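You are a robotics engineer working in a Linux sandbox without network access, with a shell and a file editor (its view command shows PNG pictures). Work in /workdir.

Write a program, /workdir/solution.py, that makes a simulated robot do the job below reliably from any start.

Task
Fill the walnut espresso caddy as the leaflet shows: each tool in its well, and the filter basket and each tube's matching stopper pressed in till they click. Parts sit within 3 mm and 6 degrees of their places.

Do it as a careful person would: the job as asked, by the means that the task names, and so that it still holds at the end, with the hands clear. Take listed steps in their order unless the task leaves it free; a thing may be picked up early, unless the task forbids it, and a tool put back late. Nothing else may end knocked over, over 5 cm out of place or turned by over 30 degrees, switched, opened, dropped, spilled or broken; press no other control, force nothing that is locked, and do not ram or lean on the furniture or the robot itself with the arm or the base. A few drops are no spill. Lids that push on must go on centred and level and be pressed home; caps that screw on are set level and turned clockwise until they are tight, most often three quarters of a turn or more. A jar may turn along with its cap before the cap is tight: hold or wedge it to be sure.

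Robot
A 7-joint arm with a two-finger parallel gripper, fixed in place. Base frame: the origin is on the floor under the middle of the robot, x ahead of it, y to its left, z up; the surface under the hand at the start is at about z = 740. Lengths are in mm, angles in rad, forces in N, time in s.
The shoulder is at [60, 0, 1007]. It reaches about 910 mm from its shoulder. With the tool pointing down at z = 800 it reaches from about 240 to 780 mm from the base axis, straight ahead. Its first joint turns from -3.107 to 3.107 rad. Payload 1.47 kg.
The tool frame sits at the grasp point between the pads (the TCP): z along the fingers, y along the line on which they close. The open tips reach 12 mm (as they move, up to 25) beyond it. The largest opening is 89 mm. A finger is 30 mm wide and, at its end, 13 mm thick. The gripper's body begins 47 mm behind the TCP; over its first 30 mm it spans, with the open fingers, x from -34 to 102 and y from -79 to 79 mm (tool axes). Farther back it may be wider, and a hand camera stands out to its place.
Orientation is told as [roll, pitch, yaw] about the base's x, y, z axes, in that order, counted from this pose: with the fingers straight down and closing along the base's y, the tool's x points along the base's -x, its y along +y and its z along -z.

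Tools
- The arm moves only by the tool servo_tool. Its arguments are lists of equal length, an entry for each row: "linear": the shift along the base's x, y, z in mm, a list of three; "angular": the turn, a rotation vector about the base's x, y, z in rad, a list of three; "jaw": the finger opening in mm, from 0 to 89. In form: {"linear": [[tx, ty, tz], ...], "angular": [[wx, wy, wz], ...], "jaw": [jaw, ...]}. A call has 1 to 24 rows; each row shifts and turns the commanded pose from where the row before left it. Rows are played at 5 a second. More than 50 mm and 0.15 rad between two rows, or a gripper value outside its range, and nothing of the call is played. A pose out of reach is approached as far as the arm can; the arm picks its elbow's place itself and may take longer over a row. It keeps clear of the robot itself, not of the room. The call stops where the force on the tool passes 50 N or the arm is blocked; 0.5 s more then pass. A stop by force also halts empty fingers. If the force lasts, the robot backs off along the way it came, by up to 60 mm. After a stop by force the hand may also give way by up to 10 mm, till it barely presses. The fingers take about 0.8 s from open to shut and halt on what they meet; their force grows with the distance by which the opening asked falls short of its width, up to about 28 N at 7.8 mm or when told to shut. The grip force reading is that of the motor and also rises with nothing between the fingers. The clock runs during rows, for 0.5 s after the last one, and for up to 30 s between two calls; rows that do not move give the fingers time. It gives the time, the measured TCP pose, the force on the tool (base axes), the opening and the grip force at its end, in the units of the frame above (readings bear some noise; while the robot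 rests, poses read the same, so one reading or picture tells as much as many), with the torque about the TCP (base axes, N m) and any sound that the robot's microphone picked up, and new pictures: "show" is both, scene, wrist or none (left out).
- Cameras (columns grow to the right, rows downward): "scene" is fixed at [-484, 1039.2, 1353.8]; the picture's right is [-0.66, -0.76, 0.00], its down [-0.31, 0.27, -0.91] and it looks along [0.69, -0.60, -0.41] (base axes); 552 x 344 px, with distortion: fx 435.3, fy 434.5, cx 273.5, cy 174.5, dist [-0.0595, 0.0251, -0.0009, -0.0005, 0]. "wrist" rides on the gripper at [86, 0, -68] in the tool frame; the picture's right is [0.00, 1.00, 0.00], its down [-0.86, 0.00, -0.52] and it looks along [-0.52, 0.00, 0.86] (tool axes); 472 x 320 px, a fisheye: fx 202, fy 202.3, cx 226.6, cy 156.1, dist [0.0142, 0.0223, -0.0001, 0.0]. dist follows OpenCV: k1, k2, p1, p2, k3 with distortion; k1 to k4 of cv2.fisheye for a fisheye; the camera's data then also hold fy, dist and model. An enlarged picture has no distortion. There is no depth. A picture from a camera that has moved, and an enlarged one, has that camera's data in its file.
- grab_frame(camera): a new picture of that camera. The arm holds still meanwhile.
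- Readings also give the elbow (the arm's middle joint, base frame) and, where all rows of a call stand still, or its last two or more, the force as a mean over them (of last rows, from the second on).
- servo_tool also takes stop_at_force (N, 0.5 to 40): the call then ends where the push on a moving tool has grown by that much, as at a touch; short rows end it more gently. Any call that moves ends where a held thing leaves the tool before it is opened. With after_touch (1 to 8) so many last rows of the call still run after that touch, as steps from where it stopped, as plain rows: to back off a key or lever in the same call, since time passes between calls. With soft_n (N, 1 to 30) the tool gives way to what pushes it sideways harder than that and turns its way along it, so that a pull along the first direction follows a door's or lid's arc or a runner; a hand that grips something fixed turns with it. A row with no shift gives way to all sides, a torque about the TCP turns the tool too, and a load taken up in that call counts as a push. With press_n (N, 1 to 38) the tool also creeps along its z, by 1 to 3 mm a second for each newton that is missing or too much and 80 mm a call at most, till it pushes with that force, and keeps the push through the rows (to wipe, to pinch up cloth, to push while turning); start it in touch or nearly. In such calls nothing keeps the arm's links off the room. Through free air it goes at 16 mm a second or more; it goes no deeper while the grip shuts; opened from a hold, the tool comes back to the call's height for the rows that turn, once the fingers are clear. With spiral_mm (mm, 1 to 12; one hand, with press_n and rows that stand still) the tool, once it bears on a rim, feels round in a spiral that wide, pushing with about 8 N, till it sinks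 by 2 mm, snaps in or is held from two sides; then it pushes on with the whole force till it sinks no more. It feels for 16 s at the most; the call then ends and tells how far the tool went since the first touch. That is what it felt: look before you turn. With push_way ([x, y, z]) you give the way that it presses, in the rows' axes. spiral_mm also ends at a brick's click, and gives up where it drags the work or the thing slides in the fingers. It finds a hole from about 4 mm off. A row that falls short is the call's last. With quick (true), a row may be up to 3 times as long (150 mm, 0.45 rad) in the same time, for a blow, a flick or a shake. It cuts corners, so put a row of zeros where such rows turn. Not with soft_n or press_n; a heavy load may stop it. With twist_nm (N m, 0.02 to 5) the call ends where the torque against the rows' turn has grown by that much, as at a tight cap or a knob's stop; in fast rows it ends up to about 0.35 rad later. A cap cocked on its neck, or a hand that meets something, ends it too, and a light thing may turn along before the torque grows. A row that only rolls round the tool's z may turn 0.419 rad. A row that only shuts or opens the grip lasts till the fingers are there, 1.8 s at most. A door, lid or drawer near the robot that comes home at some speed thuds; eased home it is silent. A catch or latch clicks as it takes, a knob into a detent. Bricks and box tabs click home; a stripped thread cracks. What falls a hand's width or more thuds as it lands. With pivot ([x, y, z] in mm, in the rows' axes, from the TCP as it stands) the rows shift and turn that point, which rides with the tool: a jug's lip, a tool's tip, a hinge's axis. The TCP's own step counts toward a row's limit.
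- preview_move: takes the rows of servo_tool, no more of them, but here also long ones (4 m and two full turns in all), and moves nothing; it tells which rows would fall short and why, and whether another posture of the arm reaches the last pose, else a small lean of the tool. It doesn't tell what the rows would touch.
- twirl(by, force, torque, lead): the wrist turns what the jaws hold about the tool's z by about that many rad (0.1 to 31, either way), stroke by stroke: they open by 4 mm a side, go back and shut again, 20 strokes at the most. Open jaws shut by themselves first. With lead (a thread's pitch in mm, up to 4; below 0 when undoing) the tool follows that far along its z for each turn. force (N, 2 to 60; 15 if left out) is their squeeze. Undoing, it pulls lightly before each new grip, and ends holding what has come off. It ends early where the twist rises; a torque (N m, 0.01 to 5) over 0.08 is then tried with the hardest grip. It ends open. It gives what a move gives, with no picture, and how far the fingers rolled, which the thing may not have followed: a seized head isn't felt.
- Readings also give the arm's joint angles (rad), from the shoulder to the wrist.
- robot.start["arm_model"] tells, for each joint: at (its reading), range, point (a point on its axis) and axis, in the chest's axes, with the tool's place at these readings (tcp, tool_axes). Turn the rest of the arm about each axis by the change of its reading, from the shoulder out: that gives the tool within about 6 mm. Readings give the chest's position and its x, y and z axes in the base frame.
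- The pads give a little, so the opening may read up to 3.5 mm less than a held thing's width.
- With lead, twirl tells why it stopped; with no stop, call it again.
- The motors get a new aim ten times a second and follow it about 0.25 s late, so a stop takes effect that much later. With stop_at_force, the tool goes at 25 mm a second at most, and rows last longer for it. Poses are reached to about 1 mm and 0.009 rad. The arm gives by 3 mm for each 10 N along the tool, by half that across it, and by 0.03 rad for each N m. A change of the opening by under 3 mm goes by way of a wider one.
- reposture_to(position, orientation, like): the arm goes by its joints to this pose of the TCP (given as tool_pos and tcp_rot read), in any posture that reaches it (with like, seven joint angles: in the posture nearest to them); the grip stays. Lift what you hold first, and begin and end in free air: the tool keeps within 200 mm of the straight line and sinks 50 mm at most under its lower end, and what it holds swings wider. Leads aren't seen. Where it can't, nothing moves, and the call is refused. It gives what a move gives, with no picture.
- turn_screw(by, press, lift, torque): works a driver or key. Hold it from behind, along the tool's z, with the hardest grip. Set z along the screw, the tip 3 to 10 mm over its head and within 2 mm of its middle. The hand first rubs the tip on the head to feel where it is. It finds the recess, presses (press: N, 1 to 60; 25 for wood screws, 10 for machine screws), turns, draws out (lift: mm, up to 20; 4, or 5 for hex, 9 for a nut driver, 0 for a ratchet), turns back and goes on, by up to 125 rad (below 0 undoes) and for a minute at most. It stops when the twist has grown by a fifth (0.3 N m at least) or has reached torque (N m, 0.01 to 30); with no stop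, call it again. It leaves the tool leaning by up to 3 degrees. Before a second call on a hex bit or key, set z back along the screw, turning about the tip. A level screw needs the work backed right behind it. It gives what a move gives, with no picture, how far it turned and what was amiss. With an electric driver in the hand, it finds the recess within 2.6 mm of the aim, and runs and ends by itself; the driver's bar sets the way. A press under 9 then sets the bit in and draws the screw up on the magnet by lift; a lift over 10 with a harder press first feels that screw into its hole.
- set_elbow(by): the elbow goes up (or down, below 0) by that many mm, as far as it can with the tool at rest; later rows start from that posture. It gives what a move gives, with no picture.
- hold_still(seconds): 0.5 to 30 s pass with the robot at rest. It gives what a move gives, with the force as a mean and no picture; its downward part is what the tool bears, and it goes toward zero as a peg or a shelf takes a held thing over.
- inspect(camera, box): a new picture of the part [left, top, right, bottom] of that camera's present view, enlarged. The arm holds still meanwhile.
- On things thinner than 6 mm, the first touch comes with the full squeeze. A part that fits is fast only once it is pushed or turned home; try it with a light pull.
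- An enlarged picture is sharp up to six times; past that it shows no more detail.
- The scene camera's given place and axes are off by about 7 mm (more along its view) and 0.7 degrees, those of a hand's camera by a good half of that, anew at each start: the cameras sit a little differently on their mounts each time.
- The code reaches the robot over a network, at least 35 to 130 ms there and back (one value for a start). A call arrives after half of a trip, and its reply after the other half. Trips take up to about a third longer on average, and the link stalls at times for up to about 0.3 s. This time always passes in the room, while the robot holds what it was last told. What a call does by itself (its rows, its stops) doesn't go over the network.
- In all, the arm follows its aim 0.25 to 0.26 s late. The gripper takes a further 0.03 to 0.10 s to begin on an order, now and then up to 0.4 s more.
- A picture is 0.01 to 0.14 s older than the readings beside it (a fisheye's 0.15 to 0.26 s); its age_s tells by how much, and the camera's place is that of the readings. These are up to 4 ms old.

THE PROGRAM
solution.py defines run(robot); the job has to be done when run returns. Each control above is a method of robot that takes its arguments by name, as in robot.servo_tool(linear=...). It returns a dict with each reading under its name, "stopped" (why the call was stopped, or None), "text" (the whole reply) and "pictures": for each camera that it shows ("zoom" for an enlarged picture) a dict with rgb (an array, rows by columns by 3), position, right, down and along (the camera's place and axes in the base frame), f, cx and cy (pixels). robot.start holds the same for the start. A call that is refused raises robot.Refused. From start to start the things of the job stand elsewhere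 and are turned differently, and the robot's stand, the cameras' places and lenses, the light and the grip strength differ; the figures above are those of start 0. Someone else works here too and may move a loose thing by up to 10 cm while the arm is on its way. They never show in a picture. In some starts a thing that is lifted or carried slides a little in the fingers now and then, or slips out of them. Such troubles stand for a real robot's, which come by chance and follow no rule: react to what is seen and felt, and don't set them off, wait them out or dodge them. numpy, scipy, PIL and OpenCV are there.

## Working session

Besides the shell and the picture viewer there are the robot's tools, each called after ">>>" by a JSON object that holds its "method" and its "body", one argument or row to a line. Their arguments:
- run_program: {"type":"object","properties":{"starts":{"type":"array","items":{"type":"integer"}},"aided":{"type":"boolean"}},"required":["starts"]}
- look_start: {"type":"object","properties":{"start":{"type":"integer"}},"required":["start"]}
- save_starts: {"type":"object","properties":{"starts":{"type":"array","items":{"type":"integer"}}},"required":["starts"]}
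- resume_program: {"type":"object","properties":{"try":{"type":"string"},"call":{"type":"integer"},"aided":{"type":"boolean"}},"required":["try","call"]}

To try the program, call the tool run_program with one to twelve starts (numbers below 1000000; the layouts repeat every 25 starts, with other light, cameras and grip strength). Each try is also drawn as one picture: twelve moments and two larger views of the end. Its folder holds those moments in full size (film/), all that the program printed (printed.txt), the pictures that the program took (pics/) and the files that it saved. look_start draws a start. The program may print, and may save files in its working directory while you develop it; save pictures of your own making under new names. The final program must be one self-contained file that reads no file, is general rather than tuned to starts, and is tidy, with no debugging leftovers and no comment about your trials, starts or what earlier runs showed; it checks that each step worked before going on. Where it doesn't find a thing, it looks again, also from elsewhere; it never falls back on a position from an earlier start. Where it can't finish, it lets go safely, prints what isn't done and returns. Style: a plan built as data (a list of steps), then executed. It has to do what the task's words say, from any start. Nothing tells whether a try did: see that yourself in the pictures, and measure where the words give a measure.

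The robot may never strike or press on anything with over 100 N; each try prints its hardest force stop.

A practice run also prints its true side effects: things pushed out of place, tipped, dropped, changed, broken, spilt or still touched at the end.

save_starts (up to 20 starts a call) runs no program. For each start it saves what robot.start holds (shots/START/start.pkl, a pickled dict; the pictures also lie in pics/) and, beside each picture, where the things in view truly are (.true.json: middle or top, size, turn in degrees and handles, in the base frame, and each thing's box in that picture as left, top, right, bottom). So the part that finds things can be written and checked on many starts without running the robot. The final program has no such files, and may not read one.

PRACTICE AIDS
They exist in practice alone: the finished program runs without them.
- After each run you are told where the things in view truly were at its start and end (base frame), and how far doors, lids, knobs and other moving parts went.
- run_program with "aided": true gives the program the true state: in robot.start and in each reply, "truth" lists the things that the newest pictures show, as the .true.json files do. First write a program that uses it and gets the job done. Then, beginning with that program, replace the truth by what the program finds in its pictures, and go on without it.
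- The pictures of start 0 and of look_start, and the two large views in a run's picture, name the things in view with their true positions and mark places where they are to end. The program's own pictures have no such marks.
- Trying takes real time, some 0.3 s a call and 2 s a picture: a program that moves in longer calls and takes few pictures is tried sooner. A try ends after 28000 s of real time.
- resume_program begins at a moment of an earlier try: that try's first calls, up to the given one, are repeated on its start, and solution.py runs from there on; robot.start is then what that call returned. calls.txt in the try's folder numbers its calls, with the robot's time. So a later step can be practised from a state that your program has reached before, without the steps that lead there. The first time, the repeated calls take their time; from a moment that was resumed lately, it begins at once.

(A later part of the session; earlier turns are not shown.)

```bash
cd /workdir && cat src/g_fit.py src/h_arm.py
```

```text
def fit_edges(views, shape, T, reaches, hidden=None, slack=(2, 2, 2, 0.08, 0.08, 0.08, 0.15), axes=np.eye(3), way=None):
    """Fits a part's edges. Gives its pose and their support; with a way, that of the edges which lie across it.

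    Slack tells how freely the part shifts along and turns about the axes, and how much thicker or thinner than
    its shape it may look, which must not pass for a change of distance.
    """
    stiffness, strayed, support = 1 / np.square(slack), np.zeros(7), 0.0
    for reach in reaches:
        middle, rows = apply(T, shape.middle), []
        for view in views:
            points, tangents = shape.outline(T, view.eye)
            keep = view.shows(points, 8)
            if hidden:
                keep &= ~hidden(view.eye, points)
            if keep.sum() < 10:
                continue
            points = points[keep]
            normals, offsets, strength, pixel = view.edge_profiles(points, tangents[keep], reach)
            outward = unit(np.cross(np.cross(T[:3, 2], points - T[:3, 3]), T[:3, 2]))
            jacobian = np.c_[normals @ axes, np.cross(points - middle, normals) @ axes, (normals * outward).sum(1)]
            rows.append((jacobian, *edge_peaks(offsets, strength), np.full(len(normals), pixel)))
        if not rows:
            return T, 0.0
        jacobian, *peaks = map(np.concatenate, zip(*rows))
        step, explained = solve_edges(jacobian, *peaks, reach / 5, stiffness, strayed)
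        T = shifted(turned(T, axes @ step[3:6], middle), axes @ step[:3])
        strayed[:6] += step[:6]
        support = np.average(explained, weights=None if way is None else (jacobian[:, :3] @ axes.T @ way) ** 2 + 0.01)
    return T, support


def resting(shape, caddy, tried):
    """A stack of poses, each lowered or raised till the part touches the ground."""
    points = apply(tried, np.vstack([shape.hull, shape.points[::4]]))
    return shifted(tried, np.outer((ground(caddy, points) - points[..., 2]).max(1), UP))


def attitudes(shape):
    """Rotations that sample the ways in which a part may rest."""
    if shape.round:
        return euler("xyz", [(0, tilt, heading) for tilt in (0, 20, 40, 60, 78, 95, 120, 160, 180) for heading in
                             np.linspace(0, 360, 1 + int(23 * np.sin(np.radians(tilt))), endpoint=False)])
    return euler("xyz", [(roll, -5, heading) for roll in (0, 180) for heading in range(0, 360, 8)])


SURE, LIKELY = 0.55, 0.35  # merits of sightings


@dataclass
class Sighting:
    """A part's pose, and how well its colours and edges there agree with the pictures."""
    pose: np.ndarray
    colour: float
    edges: float

    @property
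    def merit(self):
        return self.edges + 0.5 * min(self.colour, 0.5) - 0.05 * (self.pose[2, 2] < -0.5)


def judge(evidence, shape, T, reaches, hidden):
    """Fits a part's edges from a rough pose, in the sharpest views of it."""
    middle = apply(T, shape.middle)
    views = sorted((view for view in evidence.views if view.frames(middle, 15)),
                   key=lambda view: np.linalg.norm(middle - view.eye) / view.focal)[:4]
    T, edges = fit_edges(views, shape, T, reaches, hidden)
    total, area = evidence.score(shape, T[None], 5000)
    return Sighting(T, total[0] / (area[0] + 1e-6), edges * len(views) / max(len(views), len(evidence.views[:2])))


def ranked(sightings):
    return sorted(sightings, key=lambda sighting: -sighting.merit)


def search(evidence, shape, caddy, region, places, seeds, hints, hidden):
    """Sightings of a part in a region, best first. It tries the hints, so many places, and so many attitudes at each."""
    turns, rough = attitudes(shape), []
    pointing, turning = (turns[:, :, 2], (0.15, 0.15, 0.15)) if shape.round else (turns[:, :, 0], (0.04, 0.04, 0.12))
    for place in evidence.peaks(shape, caddy, region, places):
        tried = resting(shape, caddy, poses(place - turns @ shape.patch, turns))
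        total = evidence.score(shape, tried)[0] - 1e9 * (turns[:, 2, 2] < -0.7)
        if shape.round:
            total[0] = np.inf
        for _ in range(seeds):
            best = total.argmax()
            total[pointing @ pointing[best] > 0.7] = -np.inf
            rough.append(evidence.climb(shape, tried[best], 3 + shape.reach / 8, turning,
                                        lambda nearby: resting(shape, caddy, nearby)))
    rough = distinct(shape, [T for T, colour, _ in sorted(rough, key=lambda found: -found[2]) if colour > -0.2], 5)
    reaches = (5, 3, 2) if shape.round else (9, 6, 4, 2)
    sightings = [judge(evidence, shape, T, reaches, hidden) for T in [*hints, *rough[:max(places, seeds)]]]
    for change in look_alikes(shape) if sightings else ():
        sightings.append(judge(evidence, shape, ranked(sightings)[0].pose @ change, reaches, hidden))
    return ranked(sightings)


def look_alikes(shape):
    """Changes of a part's pose that leave it looking much the same: reversals, and shifts along its length."""
    over, length = (np.pi, 0, 0), UP if shape.round else np.array([1.0, 0, 0])
    return [turned(np.eye(4), over if shape.round else UP * np.pi, shape.patch), turned(np.eye(4), over, shape.middle),
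            pose(8 * length), pose(-8 * length)]


def gap(shape, A, B):
    """How far apart two poses of a part are, at the worst of its ends."""
    ends = np.array([(0, 0, 0), (0, 0, shape.height)] if shape.round else shape.hull)
    return np.linalg.norm(apply(A, ends) - apply(B, ends), axis=1).max()


def distinct(shape, tried, spacing):
    """The poses, without those that lie close to an earlier one."""
    kept = []
    for T in tried:
        if all(gap(shape, T, other) > spacing for other in kept):
            kept.append(T)
    return kept


def steadied(shape, T):
    """A fitted pose, set exactly upright if it nearly is."""
    if not shape.round or angle(T[:3, 2], UP) > 0.07:
        return T
    return turned(T, np.cross(T[:3, 2], UP), apply(T, shape.middle))


def fit_held(view, part, hold, hidden):
    """The pose of a part between the fingers, and its support. It is as it was held unless it clearly slid or swung."""
    across = view.tool[:3, 1]
    level = unit(np.cross(across, UP))
    axes = np.c_[level, across, np.cross(level, across)]
    expected, pads = view.tool @ inverse(hold), apply(view.tool, UP * (fingertip(part.width) - 8))
    best = (-np.inf, expected, 0.0)
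    for swings, slides, play, doubt in (([0], range(0, 31, 3), 0.012, 0), (np.arange(-1.5, 1.6, 0.1), (0, 5, 10), 0.04, 0.2)):
        for swing, slide in product(swings, slides):
            T = shifted(turned(expected, across * swing, pads), -axes[:, 2] * slide)
            slack = (0.5 + 0.05 * slide, 0.25, 1, 0.007, play, 0.007, 0.4)
            T, support = fit_edges([view], part.shape, T, (2.5, 1.5, 1.2), hidden, slack, axes, axes[:, 2])
            best = max(best, (support - doubt - min(0.02 * slide, 0.15), T, support), key=lambda found: found[0])
        if best[2] > LIKELY:
            break
    _, T, support = best
    aside, _, rise = (apply(T, part.shape.middle) - apply(expected, part.shape.middle)) @ axes
    if abs(aside) > 1.8 or abs(difference(expected, T)[1] @ across) > 0.045:
        return T, support
    return shifted(expected, axes[:, 2] * rise * (abs(rise) > 2)), support


def find_scenery(views, caddy):
    """The leaflet and the cloth, which stand behind the board, each with its pose if it is seen."""
    evidence, found = Evidence(views, caddy, [caddy_block(caddy)]), []
    for shape, headings in ((LEAFLET, np.arange(-0.5, 0.51, 0.05)), (CLOTH, [0])):
        tried = np.array([caddy @ pose((x, y, TABLE_TOP), UP * heading) for heading in headings
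                          for x in range(-450, 451, 45) for y in range(230, 460, 8)])
        T, colour, _ = evidence.climb(shape, tried[evidence.score(shape, tried)[0].argmax()], 15, (0, 0, 0.06))
        if shape is LEAFLET:
            T = fit_edges(views, shape, T, (12, 8, 4), slack=(8, 8, 1e-3, 1e-5, 1e-5, 0.04, 0.15))[0]
        if colour > -0.2:
            found.append((shape, T))
            evidence.explain([apply(T, shape.hull)])
    return found


# ---------------------------------------------------------------------------------------------------- the arm

DOWNWARD = np.diag([-1.0, 1.0, -1.0])
JAW_OPEN = 89
GIVE = np.array([0.15, 0.15, 0.3])  # mm for each N


class Trouble(Exception):
    """A step did not go as planned."""


class Blocked(Trouble):
    """There is no room for the hand at a part."""


class Refusal(Trouble):
    """The robot would not take a call."""


class Chain:
    """The arm's kinematics. It works on stacks of postures, and favours those with the elbow up."""

    def __init__(self, start):
        model, chest = start["arm_model"], pose(start["chest position"], np.transpose(start["chest axes"]))
        self.reference, self.limits = np.array(model["at"]), np.array(model["range"])
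        self.points, self.axes = apply(chest, model["point"]), unit(model["axis"]) @ chest[:3, :3].T
        self.tool = chest @ pose(model["tcp"], np.transpose(model["tool_axes"]))
        self.shoulder = self.points[1]

    def forward(self, joints):
        """The tool's poses, and a point on each joint's axis with its direction."""
        frames, points, axes = np.tile(np.eye(4), (len(joints), 1, 1)), [], []
        for point, axis, by in zip(self.points, self.axes, (joints - self.reference).T):
            points.append(frames[:, :3, :3] @ point + frames[:, :3, 3])
            axes.append(frames[:, :3, :3] @ axis)
            turns = Rotation.from_rotvec(np.outer(by, axis)).as_matrix()
            frames = frames @ poses(point - turns @ point, turns)
        return frames @ self.tool, np.stack(points, 1), np.stack(axes, 1)

    def solve(self, tools):
        """The postures for a stack of tool poses, and how awkward each is: infinite where it is out of reach."""
        bearing = np.arctan2(*(tools[:, 1::-1, 3] - self.shoulder[1::-1]).T)
        roll = np.arctan2(tools[:, 1, 0] + tools[:, 0, 1], tools[:, 0, 0] - tools[:, 1, 1])
        joints = np.tile([0, 0.2, 0, 1.7, 0, 1.3, 0], (len(tools), 1))
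        joints[:, 0], joints[:, 6] = bearing, bearing - roll
        for care in [1] * 8 + [0] * 5:
            reached, points, axes = self.forward(joints)
            turn = Rotation.from_matrix(tools[:, :3, :3] @ reached[:, :3, :3].swapaxes(1, 2)).as_rotvec()
            error = np.c_[(tools - reached)[:, :3, 3] / 300, turn]
            rates = np.concatenate([np.cross(axes, reached[:, None, :3, 3] - points) / 300, axes], 2)
            unroll = care * np.array([0, 0, 0.02, 0, 0.002, 0, 0])
            pull = rates @ error[..., None] - (unroll * joints)[..., None]
            step = np.linalg.solve(rates @ rates.swapaxes(1, 2) + np.diag(unroll + 2e-4), pull)[..., 0]
            joints += step / np.maximum(abs(step).max(1, keepdims=True) / 0.5, 1)
        joints[:, 6] = (joints[:, 6] + np.pi) % (2 * np.pi) - np.pi
        room = np.minimum(joints - self.limits[:, 0], self.limits[:, 1] - joints).min(1)
        agility = np.linalg.svd(rates, compute_uv=False)[:, -1]
        fine = (abs(error).max(1) < 1e-3) & (room > 0.08) & (agility > 0.09) & (joints[:, 3] > 0.5)
        rolled, flat_wrist = np.square(joints[:, [2, 4]]) @ (0.5, 0.05), 2 * np.clip(0.35 - joints[:, 5], 0, 0.5)
        cramped = 15 * np.maximum(-0.5 - joints[:, 1], 0)
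        return joints, np.where(fine, (0.1 / agility) ** 2 + 0.1 / room + rolled + flat_wrist + cramped, np.inf)

    def forearm(self, joints):
        """Frames at the wrist's middle and some way up the forearm, for a stack of postures."""
        _, points, axes = self.forward(joints)
        return [poses(points[:, 5] - back * axes[:, 4], np.tile(np.eye(3), (len(joints), 1, 1))) for back in (0, 90)]


class Arm:
    """The robot's controls. It keeps the tool's measured pose, and the aim: the pose that the tool was last told."""

    def __init__(self, robot):
        self.robot, self.chain = robot, Chain(robot.start)
        self.camera = Camera(robot.start["pictures"]["wrist"])
        self.sounds, self.still = "", False
        self.note(robot.start)
        self.aim, self.jaw = self.tool, self.opening

    def note(self, reply):
        self.tool = pose(reply["tool_pos"], Rotation.from_euler("xyz", reply["tcp_rot"]).as_matrix() @ DOWNWARD)
        self.joints, self.opening = np.array(reply["joint angles"]), reply["grip_width"]
        self.force, self.stopped = np.array(reply.get("mean force", reply["wrist_force"])), reply["stopped"]
        self.sounds += str(reply.get("heard", ""))

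    def call(self, control, **arguments):
        try:
            self.note(getattr(self.robot, control)(**arguments))
        except self.robot.Refused as refusal:
            raise Refusal(f"the robot refused: {refusal}") from refusal
        self.still = control == "hold_still"

    def rest(self):
        if not self.still:
            self.call("hold_still", seconds=0.5)

    def rows(self, count, shift=(0, 0, 0), turn=(0, 0, 0), **options):
        self.call("servo_tool", linear=[list(map(float, shift))] * count, angular=[list(map(float, turn))] * count,
                  jaw=[float(self.jaw)] * count, **options)

    def grip(self, opening):
        self.jaw = min(opening, JAW_OPEN)
        self.rows(1)

    def slide(self, goal, step=30, **options):
        """Moves straight toward a pose. Tells whether it got there without a stop."""
        shift, turn = difference(self.aim, goal)
        count = int(np.clip(np.ceil(max(np.linalg.norm(shift) / step, np.linalg.norm(turn) / 0.1)), 1, 24))
        self.rows(count, shift / count, turn / count, **options)
        self.aim = goal
        if self.stopped:
            left = np.dot(goal[:3, 3] - self.tool[:3, 3], unit(shift))
            share = left / max(np.linalg.norm(shift), abs(left), 1e-6)
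            self.aim = shifted(turned(goal, -turn * share, goal[:3, 3]), -unit(shift) * left)
        return not self.stopped

    def move(self, goal, step=30, **options):
        """Moves straight to a pose through free air. A stop for a thing that has left the fingers is passed over."""
        for _ in range(2):
            if self.slide(goal, step, **options) or "left the tool" not in self.stopped:
                break
        if self.stopped:
            raise Trouble(self.stopped)

    def swing(self, goal, joints, splits=3):
        """Goes to a pose by turning all joints evenly. A refused way is taken in halves, and at last by rows."""
        position, orientation = goal[:3, 3], Rotation.from_matrix(goal[:3, :3] @ DOWNWARD).as_euler("xyz")
        try:
            self.call("reposture_to", position=position.tolist(), orientation=orientation.tolist(), like=joints.tolist())
        except Refusal:
            if not splits:
                return self.move(goal, 20)
            halfway = (self.joints + joints) / 2
            self.swing(self.chain.forward(halfway[None])[0][0], halfway, splits - 1)
            return self.swing(goal, joints, splits - 1)
        self.aim = self.tool if self.stopped else goal
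        if self.stopped:
            raise Trouble(self.stopped)

    def feel_in(self, force):
        """Feels in a spiral for the hole under the held part, pushes it in, and takes the load off again."""
        self.rows(6, press_n=force, spiral_mm=3.5, push_way=(-UP).tolist())
        self.rest()
        self.aim = shifted(self.tool, -self.force * GIVE)
        self.slide(self.tool)

    def look(self, target, radius):
        """An enlarged picture of a ball about the target."""
        self.rest()
        reply = self.robot.inspect(camera="wrist", box=self.camera.box(self.tool, target, radius))
        return View(reply["pictures"]["zoom"], self.tool, self.opening, self.camera)
```

```bash
cd /workdir && cat src/i_room.py src/j_parts.py
```

```text
# ---------------------------------------------------------------------------------------------------- the room to move in

def box_points(boxes, pitch):
    """Points all over the faces of boxes."""
    points = []
    for box in boxes:
        ticks = [np.linspace(low, high, 2 + int((high - low) / pitch)) for low, high in box]
        grid = np.array(np.meshgrid(*ticks)).reshape(3, -1).T
        points.append(grid[(grid[..., None] == np.array(box)).any((1, 2))])
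    return np.vstack(points)


def hand_points(*openings):
    fingers = [box_points(finger_boxes(min(opening, JAW_OPEN)), 11) for opening in openings]
    return np.vstack([*fingers, box_points(HAND_BOXES[:-1], 15), box_points(HAND_BOXES[-1:], 33)])


def post(x, y, radius, top):
    return ring(radius, top, 20) + (x, y, 0)


# The board with its rings, brush holder and cradle, and the caddy with its pins, in the caddy's frame.
FIXTURES = [box_corners([(middle - half, middle + half) for middle, half in zip(BOARD_MIDDLE, BOARD_HALF)]
                        + [(TABLE_TOP, BOARD_TOP)]),
            *[post(x, 167, 19, BOARD_TOP + 13) for x in (-125, -65, -5)], post(55, 167, 14, BOARD_TOP + 21),
            box_corners([(228, 240), (53, 91), (BOARD_TOP, BOARD_TOP + 14)]),
            caddy_block(np.eye(4)), post(20, -19, 3, 16), post(20, -51, 3, 16)]


class Relief:
    """Height maps of all that stands on the table, widened by each of several margins."""
    MARGINS = (1, 3, 6, 10, 16, 25)
    CORNER, SIZE = np.array([-750, -600, 0]), (1500, 1200)

    def __init__(self, caddy, slabs):
        self.frame = caddy @ pose(self.CORNER)
        self.maps = np.full((len(self.MARGINS), *self.SIZE[::-1]), TABLE_TOP, np.float32)
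        local = [apply(inverse(self.frame), slab) for slab in slabs] + [slab - self.CORNER for slab in FIXTURES]
        for slab in sorted(local, key=lambda points: points[:, 2].max()):
            hull, top = cv2.convexHull(np.round(slab[:, :2] * 4).astype(np.int32)), float(slab[:, 2].max())
            for heights, margin in zip(self.maps, self.MARGINS):
                cv2.fillConvexPoly(heights, hull, top, shift=2)
                cv2.polylines(heights, [hull], True, top, 2 * margin - 1, shift=2)

    def gaps(self, frames, points, maps=slice(None)):
        """For each map and frame: how high the lowest of the frame's points is over the map."""
        local = (inverse(self.frame) @ frames)[:, :3].astype(np.float32)
        x, y, z = (local[..., :3] @ np.float32(points).T + local[..., 3:]).swapaxes(0, 1)
        column, row = (np.clip(v + 0.5, 0, size - 1).astype(np.int32) for v, size in zip((x, y), self.SIZE))
        cell = row * self.SIZE[0] + column
        return np.array([(z - heights.ravel()[cell]).min(1) for heights in self.maps[maps]])

    def tightness(self, tools, points):
        """How tight a place each pose is for these points of the tool: infinite where they would touch."""
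        gaps = self.gaps(tools, points)
        sideways = np.take(self.MARGINS, (gaps[1:] > 0).sum(0))
        return np.where(gaps[0] > 1.4, 4 / sideways + 1.5 / np.maximum(gaps[0], 1.4), np.inf)

    def hides(self, eye, points):
        """Which points cannot be seen from the eye."""
        path = points[:, None] + unit(eye - points)[:, None] * np.arange(1.5, 130, 3)[:, None]
        x, y, z = np.moveaxis(apply(inverse(self.frame), path), -1, 0)
        column, row = (np.clip(v + 0.5, 0, size - 1).astype(int) for v, size in zip((x, y), self.SIZE))
        return (z < self.maps[0, row, column] - 0.5).any(1)

    def free_spots(self, shoulder, radius, count):
        """The roomiest places on the board, favouring those at an easy distance from the shoulder."""
        room = cv2.distanceTransform(np.uint8(abs(self.maps[0] - BOARD_TOP) < 0.1), cv2.DIST_L2, 5)
        rows, columns = np.nonzero(room > radius)
        spots = apply(self.frame, np.c_[columns, rows, np.full(len(rows), BOARD_TOP)])
        merit = np.minimum(room[rows, columns], radius + 45) - 0.2 * abs(np.hypot(*(spots - shoulder).T[:2]) - 440)
        for _ in range(count):
            if np.isfinite(merit).any():
                spot = spots[merit.argmax()]
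                merit[np.linalg.norm(spots - spot, axis=1) < 70] = -np.inf
                yield spot


# ---------------------------------------------------------------------------------------------------- handling the parts

@dataclass(frozen=True)
class Part:
    """A part of the job: how it is gripped and where it belongs."""
    kind: str
    width: float  # between the pads
    band: tuple  # the stretch of its axis on which the pads may bear
    aims: tuple  # places on that axis to grip at
    well: str
    foot: float  # the seated foot's height over the caddy's top
    entry: float  # how deep the fingers take the foot in
    carrier: str = ""  # the part that it clicks into
    spare: float = 0  # how far short of its seat the fingers let it go
    thumb: float = 0  # the opening with which the finger tips press it home

    @property
    def shape(self):
        return SHAPES[self.kind]

    @property
    def taking(self):
        """The openings from and to which the fingers move to take the part."""
        return self.width + 11, self.width

    @property
    def leaving(self):
        return self.width, self.width + 8

    def seat(self, caddy):
        return caddy @ pose((*WELLS[self.well][:2], self.foot))

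    def sits(self, caddy, T):
        """Whether the pose T is in the seat; a part that clicks in may still lack its last push."""
        local = inverse(self.seat(caddy)) @ T
        off = apply(local, self.shape.middle) - self.shape.middle
        axes = [2] if self.shape.round else [0, 2]
        square = (local[axes, axes] > np.cos([0.1, 0.15][:len(axes)])).all()
        return square and np.hypot(*off[:2]) < 3 and -3 < off[2] < (4.5 if self.carrier else 2.8)


PARTS = {
    **{f"{colour} tube": Part(f"{colour} tube", 25, (4, 83), (62, 44), colour, -24, 24) for colour in COLOURS},
    **{f"{colour} stopper": Part(f"{colour} stopper", 27, (9, 20), (16, 13.5, 20), colour, 52, 7, f"{colour} tube", 2, 5)
       for colour in COLOURS},
    "brush": Part("brush", 14, (4, 69), (66, 53), "brush", -24, 24),
    "cup": Part("cup", 53, (3, 57), (48, 36), "cup", -20, 20),
    "inner glass": Part("glass", 42, (3, 55), (46, 34), "inner glass", -16, 16),
    "outer glass": Part("glass", 42, (3, 55), (46, 34), "outer glass", -16, 16),
    "tamper": Part("tamper", 33.5, (57, 65), (61, 45), "tamper", -12, 12),
    "leveller": Part("leveller", 56.5, (4, 33), (28, 18), "leveller", -12, 12),
    "portafilter": Part("portafilter", 22.5, (56, 134), (68, 82), "portafilter", -10, 10),
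    "basket": Part("basket", 59, (25, 26), (25.5,), "portafilter", -3, 16, "portafilter", 9, 46),
}
SEARCH_ORDER = ("leveller", "cup", *(f"{colour} {kind}" for kind in ("tube", "stopper") for colour in COLOURS),
                "portafilter", "tamper", "basket", "inner glass", "outer glass", "brush")
PITCHES = np.unique(np.outer((-1, 1), (0, 10, 20, 30, 40, 45, 50, 55, 60, 75, 90, 105, 120, 135, 150, 165, 180)))
DEPTHS = (12, 9.5, 7.5, 5, 2.5, 0.5, -1.5, -4, -9)  # how far the finger tips pass the place aimed at
FOREARM = np.vstack([ring(55, -15, 12), ring(30, -50, 8), ring(0, -58, 1)])
SPINS = poses(0, euler("z", np.arange(0, 360, 15)[:, None]))


def possible_holds(part, more_aims=()):
    """The tool's poses in the part's frame at which the pads get a good bite, and the cost of each."""
    shape, tip, found = part.shape, fingertip(part.width), []
    band, hand = np.outer(np.linspace(*part.band, 100), UP), hand_points(part.width + 5)
    rolls = [0] if shape.round else [0, -20, 20, 180, 160, 200]
    for pitch, aim, depth, roll in product(PITCHES, (*part.aims, *more_aims), DEPTHS, rolls):
        hold = pose(UP * aim, euler("yz", (pitch, roll)) @ DOWNWARD) @ pose(UP * (depth - tip))
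        x, _, z = apply(inverse(hold), band).T
        bite = np.minimum(15 - abs(x), np.minimum(tip - z, z - tip + 36)).max()
        hold = shape.bodies[-1].frame @ hold
        if bite > min(4, part.width / 5) and not any(body.holds(apply(hold, hand), -1.5).any() for body in shape.bodies):
            shallow = max(30 - (tip - z[abs(x) < 15]).max(), 0) / 25
            foot_out_of_sight = max(-inverse(hold)[0, 3], 0) / 80
            found.append((hold, 6 / min(bite, 11) + shallow + foot_out_of_sight))
    return map(np.array, zip(*found))


def levelled(shape, T):
    """A round part's pose, spun so that its y is level."""
    if not shape.round or abs(T[2, 2]) > 0.9995:
        return T
    return T @ pose(turn=UP * np.arctan2(T[2, 1], T[2, 0]))


class Planner:
    """Chooses how to hold a part and where to take it: to its seat, or else to a better place for a new grip."""

    def __init__(self, part, chain, caddy, relief):
        self.part, self.shape, self.chain, self.caddy, self.relief = part, part.shape, chain, caddy, relief

    def options(self, T, holds, costs, openings, most_tilt=1.1):
        """For each hold: its cost with that of having the hand on the part at T, and the best pose for that."""
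        tools = levelled(self.shape, T) @ (SPINS if self.shape.round else SPINS[:1]) @ holds[:, None]
        tilt, slant = np.arccos(np.clip(-tools[..., 2, 2], -1, 1)), tools[..., 2, 1]
        total = np.where((tilt < most_tilt) & (abs(slant) < 0.45), 3 * (tilt / most_tilt) ** 2 + 4 * slant ** 2, np.inf)
        total += costs[:, None]
        hand = hand_points(*openings)
        for measure in (lambda some: self.relief.tightness(some, hand), self.strain):
            live = np.isfinite(total) & (total < total.min() + 8)
            total[~live] = np.inf
            if live.any():
                total[live] += measure(tools[live])
        return total.min(1), tools[np.arange(len(holds)), total.argmin(1)]

    def strain(self, tools):
        """The cost to the arm of being at these poses, and of rising from them."""
        joints, awkward = self.chain.solve(tools)
        gaps = np.min([self.relief.gaps(frames, FOREARM, [3])[0] for frames in self.chain.forearm(joints)], axis=0)
        return np.where(gaps > 8, awkward + 0.2 * self.chain.solve(shifted(tools, 150 * UP))[1], np.inf)

    def seats(self):
        yield shifted(self.part.seat(self.caddy), UP * self.part.spare), 0

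    def standing_places(self):
        """Upright poses on the board, each with the cost of the risk that a slender part topples."""
        wobble = max(self.shape.height / self.shape.radius - 8, 0)
        turns = [0] if self.shape.round else np.arange(8) * np.pi / 4
        radius = (self.shape.radius if self.shape.round else self.shape.reach) + 12
        for spot, turn in product(self.relief.free_spots(self.chain.shoulder, radius, 4), turns):
            yield self.set_down(spot, pose(turn=UP * turn)[:3, :3]), wobble

    def lying_places(self):
        """Poses on its side, each with the cost of standing it up from there."""
        holds, costs = possible_holds(self.part)
        costs[abs(holds[:, 2, 2] + 0.66) > 0.2] = np.inf
        standing = [self.options(T, holds, costs, self.part.leaving)[0] for T, _ in self.standing_places()]
        costs = np.min(standing, axis=0, initial=np.inf)
        for spot in self.relief.free_spots(self.chain.shoulder, self.shape.reach + 12, 3) if self.shape.round else ():
            for heading in range(0, 360, 45):
                T = self.set_down(spot, euler("yz", (90, heading)))
                yield T, self.options(T, holds, costs, self.part.taking)[0].min()

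    def set_down(self, spot, turn):
        return resting(self.shape, self.caddy, poses(spot - turn @ self.shape.middle, turn[None]))[0]

    def destination(self, holds, costs, seat=True):
        """The index of the best hold, the tool's pose when the part is put down, and whether that is in its seat."""
        best = (np.inf, None, None, False)
        stages = (0, self.seats, 0.4), (6, self.standing_places, 1.1), (9, self.seats, 1.1), (11, self.lying_places, 1.1)
        for detour, places, most_tilt in stages:
            final = places == self.seats
            if best[0] < costs.min() + 1.5 * detour or (final and not seat):
                continue
            for T, onward in places():
                total, tools = self.options(T, holds, costs + detour + onward, self.part.leaving, most_tilt)
                if total.min() < best[0]:
                    best = (total.min(), total.argmin(), tools[total.argmin()], final)
        if best[1] is None:
            raise Blocked("there is no place to take it to")
        return best[1:]

    def pick(self, T, shake):
        """The best hold on the part at T and the tool's pose for it. Shake adds chance, for a try in another way."""
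        random = np.random.default_rng(shake)
        holds, costs = possible_holds(self.part, random.uniform(*self.part.band, min(shake, 2)))
        costs += shake * random.random(len(costs))
        costs, tools = self.options(T, holds, costs, self.part.taking)
        if not np.isfinite(costs).any():
            raise Blocked("the hand cannot get at it")
        index = self.destination(holds, costs)[0]
        return holds[index], tools[index]

    def thumb(self, T):
        """The tool's pose with the finger tips 5 mm over the top of the part at T."""
        hold = pose(UP * (self.shape.height + 5 + fingertip(self.part.thumb)), DOWNWARD)
        costs, tools = self.options(T, hold[None], np.zeros(1), [self.part.thumb])
        if not np.isfinite(costs[0]):
            raise Blocked("the hand cannot get at it")
        return tools[0]
```

```bash
cd /workdir && cat src/k_job.py src/l_plan.py
```

```text
# ---------------------------------------------------------------------------------------------------- the job

FREE_HEIGHT = BOARD_TOP + 125  # over the caddy's top: the empty hand passes here over any part, seen or not
VIEW_TURNS = euler("zyz", list(product(range(0, 360, 45), (0, 12, 24, 36, 48), range(0, 360, 30))))


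class Job:
    """What is known of the scene, and the steps of the work."""

    def __init__(self, robot):
        self.arm = Arm(robot)
        self.shoulder = self.arm.chain.shoulder
        self.caddy = self.ahead(0)
        self.scenery, self.loose, self.seated, self.clicked = [], {}, set(), set()
        self.held = self.hold = self.origin = None
        self.caddy_views = []
        self.survey_shifts = cycle((0, 50, -50))

    # ------------------------------------------------------------------------------------------------ getting about

    def ahead(self, bearing):
        """A frame on the table at an easy reach."""
        return pose((*self.shoulder[:2], CADDY_HEIGHT), UP * (bearing - np.pi / 2)) @ pose((0, 420, 0))

    def known(self, without=None):
        """The poses of the parts in the scene, leaving out the named one and what sits in it."""
        seats = {name: PARTS[name].seat(self.caddy) for name in self.seated}
        return {name: T for name, T in {**self.loose, **seats}.items()
                if name != without and not (PARTS[name].carrier == without and PARTS[name].sits(self.caddy, T))}

    def relief(self, without=None, leeway=0):
        """All that is in the hand's way. With leeway, it may brush that far into the leaflet or the cloth."""
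        slabs = [post(*self.shoulder[:2], 90, self.shoulder[2] - 20)]
        slabs += [apply(T, slab) for name, T in self.known(without).items() for slab in PARTS[name].shape.slabs]
        slabs += [apply(T, slab + np.clip(slab.mean(0) - slab, -leeway, leeway))
                  for shape, T in self.scenery for slab in shape.slabs]
        return Relief(self.caddy, slabs)

    def planner(self, name, leeway=0):
        return Planner(PARTS[name], self.arm.chain, self.caddy, self.relief(name, leeway))

    def moving_points(self):
        """Points of the hand and of what it holds, in the tool's frame."""
        load = [apply(inverse(self.hold), PARTS[self.held].shape.points)] if self.held else []
        return np.vstack([hand_points(self.arm.opening), *load])

    def travel(self, goal):
        """Goes to a pose from above, crossing at the lowest height that is clear."""
        arm, relief, points = self.arm, self.relief(), self.moving_points()
        floor = self.caddy[2, 3] + (TABLE_TOP if self.held else FREE_HEIGHT)
        height, lack = min(arm.aim[2, 3], goal[2, 3]), 0
        for _ in range(25):
            height += lack + 2 * (lack > 0)
            ends = lifted(np.array([arm.aim, goal]), height)
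            joints, awkward = arm.chain.solve(ends)
            path = arm.chain.forward(np.linspace(*joints, 40))[0]
            lack = max(18 - relief.gaps(path, points, [-1]).min(), floor - apply(path, points)[..., 2].min())
            if lack <= 0:
                break
        if lack > 0 or not np.isfinite(awkward[1]):
            raise Trouble("there is no clear way there")
        if height > arm.aim[2, 3]:
            arm.move(ends[0], 15)
        arm.swing(ends[1], joints[1])
        if height > goal[2, 3]:
            among_things = apply(goal, points)[:, 2].min() < self.caddy[2, 3] + FREE_HEIGHT
            arm.move(goal, 15, **{"stop_at_force": 8} if among_things else {})
        if np.linalg.norm(difference(arm.tool, goal)[0]) > 5:
            raise Trouble("the arm fell short")

    def face(self, target, wish, distance, relief, sideways=(0, 0, 0), apart_from=None):
        """Brings the camera to see the target from about the wished direction, with the hand over all parts."""
        directions, turns = VIEW_TURNS[:, :, 2], VIEW_TURNS @ DOWNWARD @ euler("y", 17)
        tools = poses(target + distance * directions - turns @ self.arm.camera.mount[:3, 3], turns)
        points = self.moving_points()
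        extra = np.maximum(self.caddy[2, 3] + FREE_HEIGHT + 8 - apply(tools, points)[..., 2].min(1), 0) / directions[:, 2]
        tools = shifted(tools, extra[:, None] * directions)
        joints, cost = self.arm.chain.solve(tools)
        cost += 12 * (1 - directions @ unit(wish)) + 2 * (1 + turns[:, 2, 2]) - 2 * turns[:, :, 0] @ sideways
        cost += extra / 60 + 0.1 * abs(joints - self.arm.joints).sum(1)
        cost += 3 * (relief.gaps(poses(target, VIEW_TURNS), np.outer(range(15, 130, 5), UP), [1])[0] < 0)
        if apart_from is not None:
            cost += 60 * np.maximum(directions @ unit(apart_from - target) - 0.78, 0)
        cost[relief.gaps(tools, points, [-1])[0] < 25] = np.inf
        for _ in range(3 if np.isfinite(cost).any() else 0):
            with suppress(Trouble):
                return self.travel(tools[cost.argmin()])
            cost += 20 * (np.linalg.norm(joints - joints[cost.argmin()], axis=1) < 1)
        raise Trouble("the place cannot be brought into view")

    # ------------------------------------------------------------------------------------------------ looking

    def look(self, target, radius):
        """A view of the scene, in which a held part is masked."""
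        view = self.arm.look(target, radius)
        if self.held:
            view.mask(apply(view.tool @ inverse(self.hold), PARTS[self.held].shape.hull))
        return view

    def view_caddy(self, guess):
        """Spots the caddy somewhere about a guessed pose, and gives four closer views of it."""
        self.caddy = guess
        for distance, radius in ((430, 750), (350, 330)):
            self.face(self.caddy[:3, 3], UP, distance, self.relief(), self.caddy[:3, 1])
            self.caddy = spot_caddy(self.look(self.caddy[:3, 3], radius))
        middle, axes, relief, views = self.caddy[:3, 3], self.caddy[:3, :3], self.relief(), []
        for wish, sideways in (((-4, -1), (1, 0)), ((4, -1), (-1, 0)), ((4, 2), (0.6, 0.8)), ((-4, 4), (-0.6, 0.8))):
            self.face(middle, axes @ (*wish, 10), 300, relief, axes[:, :2] @ sideways)
            views.append(self.look(middle, 165))
        return views

    def find_caddy(self):
        """Finds the caddy, and calibrates the camera on it."""
        camera, mount, before = self.arm.camera, self.arm.camera.mount, self.caddy
        for guess in (before, *map(self.ahead, (-0.6, 0.6, 0, -1.2, 1.2))):
            with suppress(Trouble):
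                views = self.view_caddy(guess)
                caddy, support = fit_caddy(views, self.caddy, (12, 8, 5, 3, 2, 1.5, 1.5), self.relief().hides, True)
                if support and support > 0.3:
                    self.caddy, self.caddy_views = caddy, views
                    camera.white = board_colour(views, caddy)
                    return
            camera.mount = mount
        self.caddy = before
        raise Trouble("the caddy is not in sight")

    def refit_caddy(self, views):
        """Follows the caddy's small shifts, as far as the views show it, and finds it anew after a large one."""
        caddy, support = fit_caddy(views, self.caddy, (4, 2.5, 1.5, 1.2), self.relief().hides)
        if support is not None and support < 0.25:
            self.find_caddy()
            self.survey()
            raise Trouble("the caddy had to be found anew")
        self.caddy = caddy

    def evidence(self, views, explained=()):
        """What the views show, leaving out the named parts."""
        scenery = [apply(T, shape.hull) for shape, T in self.scenery]
        evidence, known = Evidence(views, self.caddy, [caddy_block(self.caddy), *scenery]), self.known()
        evidence.explain([apply(known[name], PARTS[name].shape.hull) for name in explained])
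        return evidence

    def seek(self, name, evidence, region, places, seeds, hints=()):
        """Sightings of a part, best first, without those that lie within another part."""
        part = PARTS[name]
        others = [(PARTS[other].shape, T) for other, T in self.known(name).items() if other != part.carrier]
        found = search(evidence, part.shape, self.caddy, region, places, seeds, hints, self.relief(name).hides)
        return [sighting for sighting in found
                if not any(shape.contains(T, apply(sighting.pose, part.shape.middle)) for shape, T in others)]

    def recheck(self, name, evidence):
        """The sighting of a part at its known pose."""
        return judge(evidence, PARTS[name].shape, self.known()[name], (3, 2, 1.5), self.relief(name).hides)

    def survey(self):
        """Looks over the whole board and the table round it, and finds every part that is not seated or held."""
        relief, views = self.relief(), []
        columns = np.linspace(-410, 320, 6) + next(self.survey_shifts)
        for x, y in [*product(columns, [-25]), *product(columns[::-1], [175])]:
            target = apply(self.caddy, (x, y, BOARD_TOP))
            with suppress(Trouble):
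                self.face(target, self.caddy[:3, :3] @ (-x / 3000, -0.12, 1), 330, relief)
                views.append(self.look(target, 200))
        if self.caddy_views:
            self.caddy = fit_caddy(self.caddy_views + views, self.caddy, (3, 2, 1.5, 1.2), relief.hides, True)[0]
            self.caddy_views = []
        self.scenery = self.scenery or find_scenery(views, self.caddy)
        evidence = self.evidence(views)
        self.loose = {name: T for name, T in self.loose.items() if self.recheck(name, evidence).merit > SURE}
        evidence = self.evidence(views, self.known())
        evidence.explain([caddy_block(self.caddy)])
        for places in (3, 6):
            doubtful = {}
            for name in [name for name in SEARCH_ORDER if name not in self.known() and name != self.held]:
                found = self.seek(name, evidence, ((-560, 480), (-150, 400)), places, 3)
                if found and found[0].merit > SURE + 0.1:
                    self.loose[name] = steadied(PARTS[name].shape, found[0].pose)
                    evidence.explain([apply(found[0].pose, PARTS[name].shape.hull)])
                else:
                    doubtful[name] = distinct(PARTS[name].shape, [s.pose for s in found if s.merit > LIKELY], 40)
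            for name, candidates in doubtful.items():
                any(self.track(name, T) for T in candidates[:3])
            evidence = self.evidence(views, self.known())

    def track(self, name, T):
        """Looks from two sides for a part at or near T and notes its pose. Gives the close and the wide views, if seen."""
        part, shape = PARTS[name], PARTS[name].shape
        self.loose[name] = T
        self.seated.discard(name)
        for _ in range(3):
            middle, relief, close, wide = apply(T, shape.middle), self.relief(name), [], []
            across = unit(np.cross(UP, middle - self.shoulder))
            across *= np.sign(np.dot(across, self.arm.tool[:3, 3] - middle) + 1e-6)
            for side in (1, -1):
                self.face(middle, UP + 0.45 * side * across, 220, relief, apart_from=close[0].eye if close else None)
                close.append(self.look(middle, shape.reach + 25))
                wide.append(self.look(middle, 200))
            if part.sits(self.caddy, T):
                self.refit_caddy(wide)
                sighting = self.recheck(name, self.evidence(close))
                if sighting.edges > LIKELY and part.sits(self.caddy, sighting.pose):
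                    self.loose[name] = sighting.pose
                    return close, wide
            x, y, _ = apply(inverse(self.caddy) @ T, shape.patch)
            found = self.seek(name, self.evidence(close), ((x - 30, x + 30), (y - 30, y + 30)), 2, 4, [T])
            if not found or found[0].merit < SURE:
                evidence = self.evidence(wide, self.known(name))
                found = self.seek(name, evidence, ((x - 140, x + 140), (y - 140, y + 140)), 3, 3)
            elif np.linalg.norm(apply(found[0].pose, shape.middle) - middle) < 18:
                self.loose[name] = steadied(shape, found[0].pose)
                return close, wide
            if not found or found[0].merit < LIKELY:
                break
            T = self.loose[name] = found[0].pose
        del self.loose[name]
        return None

    def locate(self, name):
        """Finds a part's exact pose, by new surveys if need be. Gives the close and the wide views, if it is seen."""
        for anew in (False, True, True):
            if anew:
                self.survey()
            views = name in self.loose and self.track(name, self.loose[name])
            if views:
                return views
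        return None

    def watch(self, views, without):
        """Follows up the loose parts that the views no longer show where they were."""
        evidence = self.evidence(views)
        for name, T in list(self.loose.items()):
            in_view = all(view.shows(apply(T, PARTS[name].shape.hull), 8).mean() > 0.8 for view in views)
            if name != without and in_view and self.recheck(name, evidence).merit < LIKELY and not self.track(name, T):
                return self.survey()

    # ------------------------------------------------------------------------------------------------ handling

    def gripping(self):
        return abs(self.arm.opening - PARTS[self.held].width) < 4

    def check_hold(self, radius=0):
        """Measures how the part sits in the fingers. Gives the view, with the part masked."""
        part = PARTS[self.held]
        middle = apply(self.arm.tool @ inverse(self.hold), part.shape.middle)
        view = self.arm.look(middle, max(part.shape.reach + 20, radius))
        if not self.gripping():
            raise Trouble("it slipped out of the fingers")
        T, support = fit_held(view, part, self.hold, self.relief().hides)
        if support < 0.22:
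            raise Trouble("it is not seen between the fingers")
        self.hold = inverse(T) @ view.tool
        view.mask(apply(T, part.shape.hull))
        return view

    def pick(self, name, views, troubles):
        """Takes a last look at a part from just over it, grips it and lifts it. After troubles it tries other ways."""
        part, shape, arm, T = PARTS[name], PARTS[name].shape, self.arm, self.loose[name]
        planner = self.planner(name, 5 * troubles)
        hold, tool = planner.pick(T, troubles)
        height = apply(T, shape.hull)[:, 2].max() + 30 - apply(tool, hand_points(part.width))[:, 2].min()
        arm.grip(part.taking[0])
        self.travel(shifted(tool, height * unit(UP - tool[2, 1] * tool[:3, 1])))
        last = self.look(apply(T, shape.middle), shape.reach + 25)
        sighting, middle = self.recheck(name, self.evidence([last])), apply(T, shape.middle)
        aside = np.cross(apply(sighting.pose, shape.middle) - middle, unit(middle - last.eye))
        if sighting.merit < LIKELY + 0.05 or np.linalg.norm(aside) > 2.5:
            raise Trouble("it is no longer where it was")
        exact = steadied(shape, fit_edges([*views, last], shape, T, (2, 1.5), planner.relief.hides)[0])
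        tool = exact @ inverse(T) @ tool
        arm.slide(tool, 2.5, stop_at_force=5)
        if np.linalg.norm(difference(arm.tool, tool)[0]) > 3.5:
            raise Trouble("the fingers met something on their way")
        arm.grip(0)
        if abs(arm.opening - part.width) > 3:
            raise Trouble("the fingers did not shut on it")
        shift, turn = difference(np.eye(4), inverse(tool) @ arm.tool)
        missed = pose(shift * (1, 0, 1), turn * (0, 1, 0))  # the pads centre the part and square it up
        self.held, self.hold, self.origin = name, hold @ missed, tool @ inverse(hold)
        del self.loose[name]
        arm.move(shifted(arm.aim, UP * 30), 6)
        self.check_hold()

    def put(self, seat=True):
        """Takes the held part to its seat, or to a free place if this hold does not allow that, and lets it go."""
        part = PARTS[self.held]
        for _ in range(4):
            planned = self.hold
            _, tool, final = self.planner(self.held).destination(planned[None], np.zeros(1), seat)
            place = inverse(self.caddy) @ shifted(tool @ inverse(planned), -UP * part.spare * final)
            self.travel(shifted(tool, UP * (part.entry * final + 22)))
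            view = self.check_hold(80 * final)
            if gap(part.shape, inverse(planned), inverse(self.hold)) > 4:
                continue
            if not final:
                return self.set_down(self.caddy @ place)
            self.refit_caddy([view])
            if self.insert(shifted(self.caddy @ place @ self.hold, UP * part.spare)):
                return self.release(self.caddy @ place)
        raise Trouble("it does not go into its place")

    def set_down(self, T):
        """Lowers the held part to the pose T, or on till it touches, and lets it go."""
        for height, step in ((6, 2), (-8, 0.6), (-40, 1.3)):
            if not self.arm.slide(shifted(T @ self.hold, UP * height), step, stop_at_force=2.5):
                break
        self.release(T)

    def insert(self, goal):
        """Lowers the held part into its hole, feeling for the way if it is caught. Tells whether it went in."""
        arm, entry = self.arm, PARTS[self.held].entry

        def short():
            return arm.tool[2, 3] - goal[2, 3]

        arm.sounds = ""
        arm.move(shifted(goal, UP * (entry + 5)), 4, stop_at_force=5)
        for beyond, force in ((4, 5), (16, 7)):
            if not arm.slide(shifted(goal, -UP * beyond), 1, stop_at_force=force) and short() < 3:
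                break
        if short() >= 3 and self.gripping():
            arm.feel_in(8)
        self.listen(self.held)
        return short() < 0.45 * entry or self.held in self.clicked or not self.gripping()

    def listen(self, name):
        if "snap" in self.arm.sounds:
            self.clicked.add(name)
        self.arm.sounds = ""

    def release(self, T):
        self.arm.grip(PARTS[self.held].leaving[1])
        self.loose[self.held], self.held = T, None

    def let_go(self):
        """After trouble: frees the fingers. What they still hold is set down at a free place or where it came from."""
        arm = self.arm
        arm.rest()
        if self.held and self.gripping():
            places = [self.origin]
            with suppress(Trouble):
                tool = self.planner(self.held).destination(self.hold[None], np.zeros(1), seat=False)[1]
                places.insert(0, tool @ inverse(self.hold))
            for T in places:
                with suppress(Trouble):
                    self.travel(shifted(T @ self.hold, UP * 35))
                    return self.set_down(T)
        if self.held:
            below = resting(PARTS[self.held].shape, self.caddy, (arm.tool @ inverse(self.hold))[None])[0]
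            (self.set_down if self.gripping() else self.release)(below)
        elif arm.jaw == 0:
            arm.grip(arm.opening + 11)

    def clear_beside(self, name):
        """Sets aside the loose part that is nearest to the named one, if it is near enough to be in the hand's way."""
        distances = {other: np.linalg.norm((T - self.loose[name])[:2, 3]) for other, T in self.loose.items() if other != name}
        nearest = min(distances, key=distances.get, default=None)
        views = nearest and distances[nearest] < 130 and self.track(nearest, self.loose[nearest])
        if views:
            self.pick(nearest, views[0], 0)
            self.put(seat=False)

    # ------------------------------------------------------------------------------------------------ the steps

    def seat(self, name):
        """Moves a part till it is seen in its seat."""
        part, troubles, blocked = PARTS[name], 0, False
        if part.carrier and part.carrier not in self.seated:
            raise Trouble(f"the {part.carrier} is not in place")
        for _ in range(14):
            try:
                if blocked and troubles % 2 and name in self.loose:
                    self.clear_beside(name)
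                views, blocked = self.locate(name), False
                if not views or troubles > 7:
                    break
                close, wide = views
                if part.sits(self.caddy, self.loose[name]):
                    del self.loose[name]
                    self.seated.add(name)
                    return
                self.clicked.discard(name)
                self.watch(wide, name)
                if name in self.loose:
                    self.pick(name, close, troubles)
                    self.put()
            except Trouble as trouble:
                print(f"{name}: {trouble}")
                troubles, blocked = troubles + 1, isinstance(trouble, Blocked)
                self.let_go()
        raise Trouble("it could not be seated" if name in self.loose else "it is not to be seen")

    def press(self, name):
        """Presses a seated part with the finger tips till it clicks."""
        arm, part = self.arm, PARTS[name]
        if name not in self.seated:
            raise Trouble("it is not in its seat")
        for force in (20, 26, 32):
            self.listen(name)
            if name in self.clicked:
                return
            tool = self.planner(name).thumb(part.seat(self.caddy))
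            arm.grip(part.thumb)
            self.travel(tool)
            arm.slide(shifted(tool, -UP * (7 + force * GIVE[2])), 0.8, stop_at_force=force)
            arm.move(shifted(tool, UP * 15), 5)
        self.listen(name)
        if name not in self.clicked:
            raise Trouble("it did not click")

    def review(self):
        """Looks the caddy over, and forgets the seat of any part that is not seen in it."""
        relief, views = self.relief(), []
        for x, side in ((-85, -1), (-85, 1), (80, -1), (80, 1)):
            target = apply(self.caddy, (x, 0, 15))
            self.face(target, self.caddy[:3, :3] @ (0.4 * side, -0.15, 1), 260, relief)
            views.append(self.look(target, 115))
        self.refit_caddy(views)
        evidence = self.evidence(views)
        for name in sorted(self.seated):
            sighting = self.recheck(name, evidence)
            if sighting.edges < LIKELY - 0.1 or not PARTS[name].sits(self.caddy, sighting.pose):
                self.loose[name] = PARTS[name].seat(self.caddy)
                self.seated.remove(name)

    def withdraw(self):
        self.let_go()
        self.arm.grip(JAW_OPEN if self.arm.tool[2, 3] > self.caddy[2, 3] + FREE_HEIGHT else self.arm.jaw)
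        self.face(self.caddy[:3, 3], UP, 380, self.relief())

    def is_done(self, step):
        action, *name = step
        return action in ("seat", "press") and name[0] in self.seated and (action == "seat" or name[0] in self.clicked)


# ---------------------------------------------------------------------------------------------------- the plan

FILLING = [
    *[("seat", f"{colour} tube") for colour in COLOURS],
    *[(action, f"{colour} stopper") for colour in COLOURS for action in ("seat", "press")],
    *[("seat", name) for name in ("brush", "cup", "inner glass", "outer glass", "tamper", "leveller", "portafilter")],
    ("seat", "basket"), ("press", "basket"),
]
# The second pass only repeats what the review found wanting.
PLAN = [("find_caddy",), ("survey",), *FILLING, ("review",), *FILLING, ("withdraw",)]


def run(robot):
    job = Job(robot)
    for step in PLAN:
        if job.is_done(step):
            continue
        try:
            getattr(job, step[0])(*step[1:])
        except Trouble as trouble:
            print(f"{' '.join(step)}: {trouble}")
            if step[0] == "find_caddy":
                break
    left = [" ".join(step) for step in FILLING if not job.is_done(step)]
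    print(f"Not done: {', '.join(left)}." if left else "The caddy is filled.")
```

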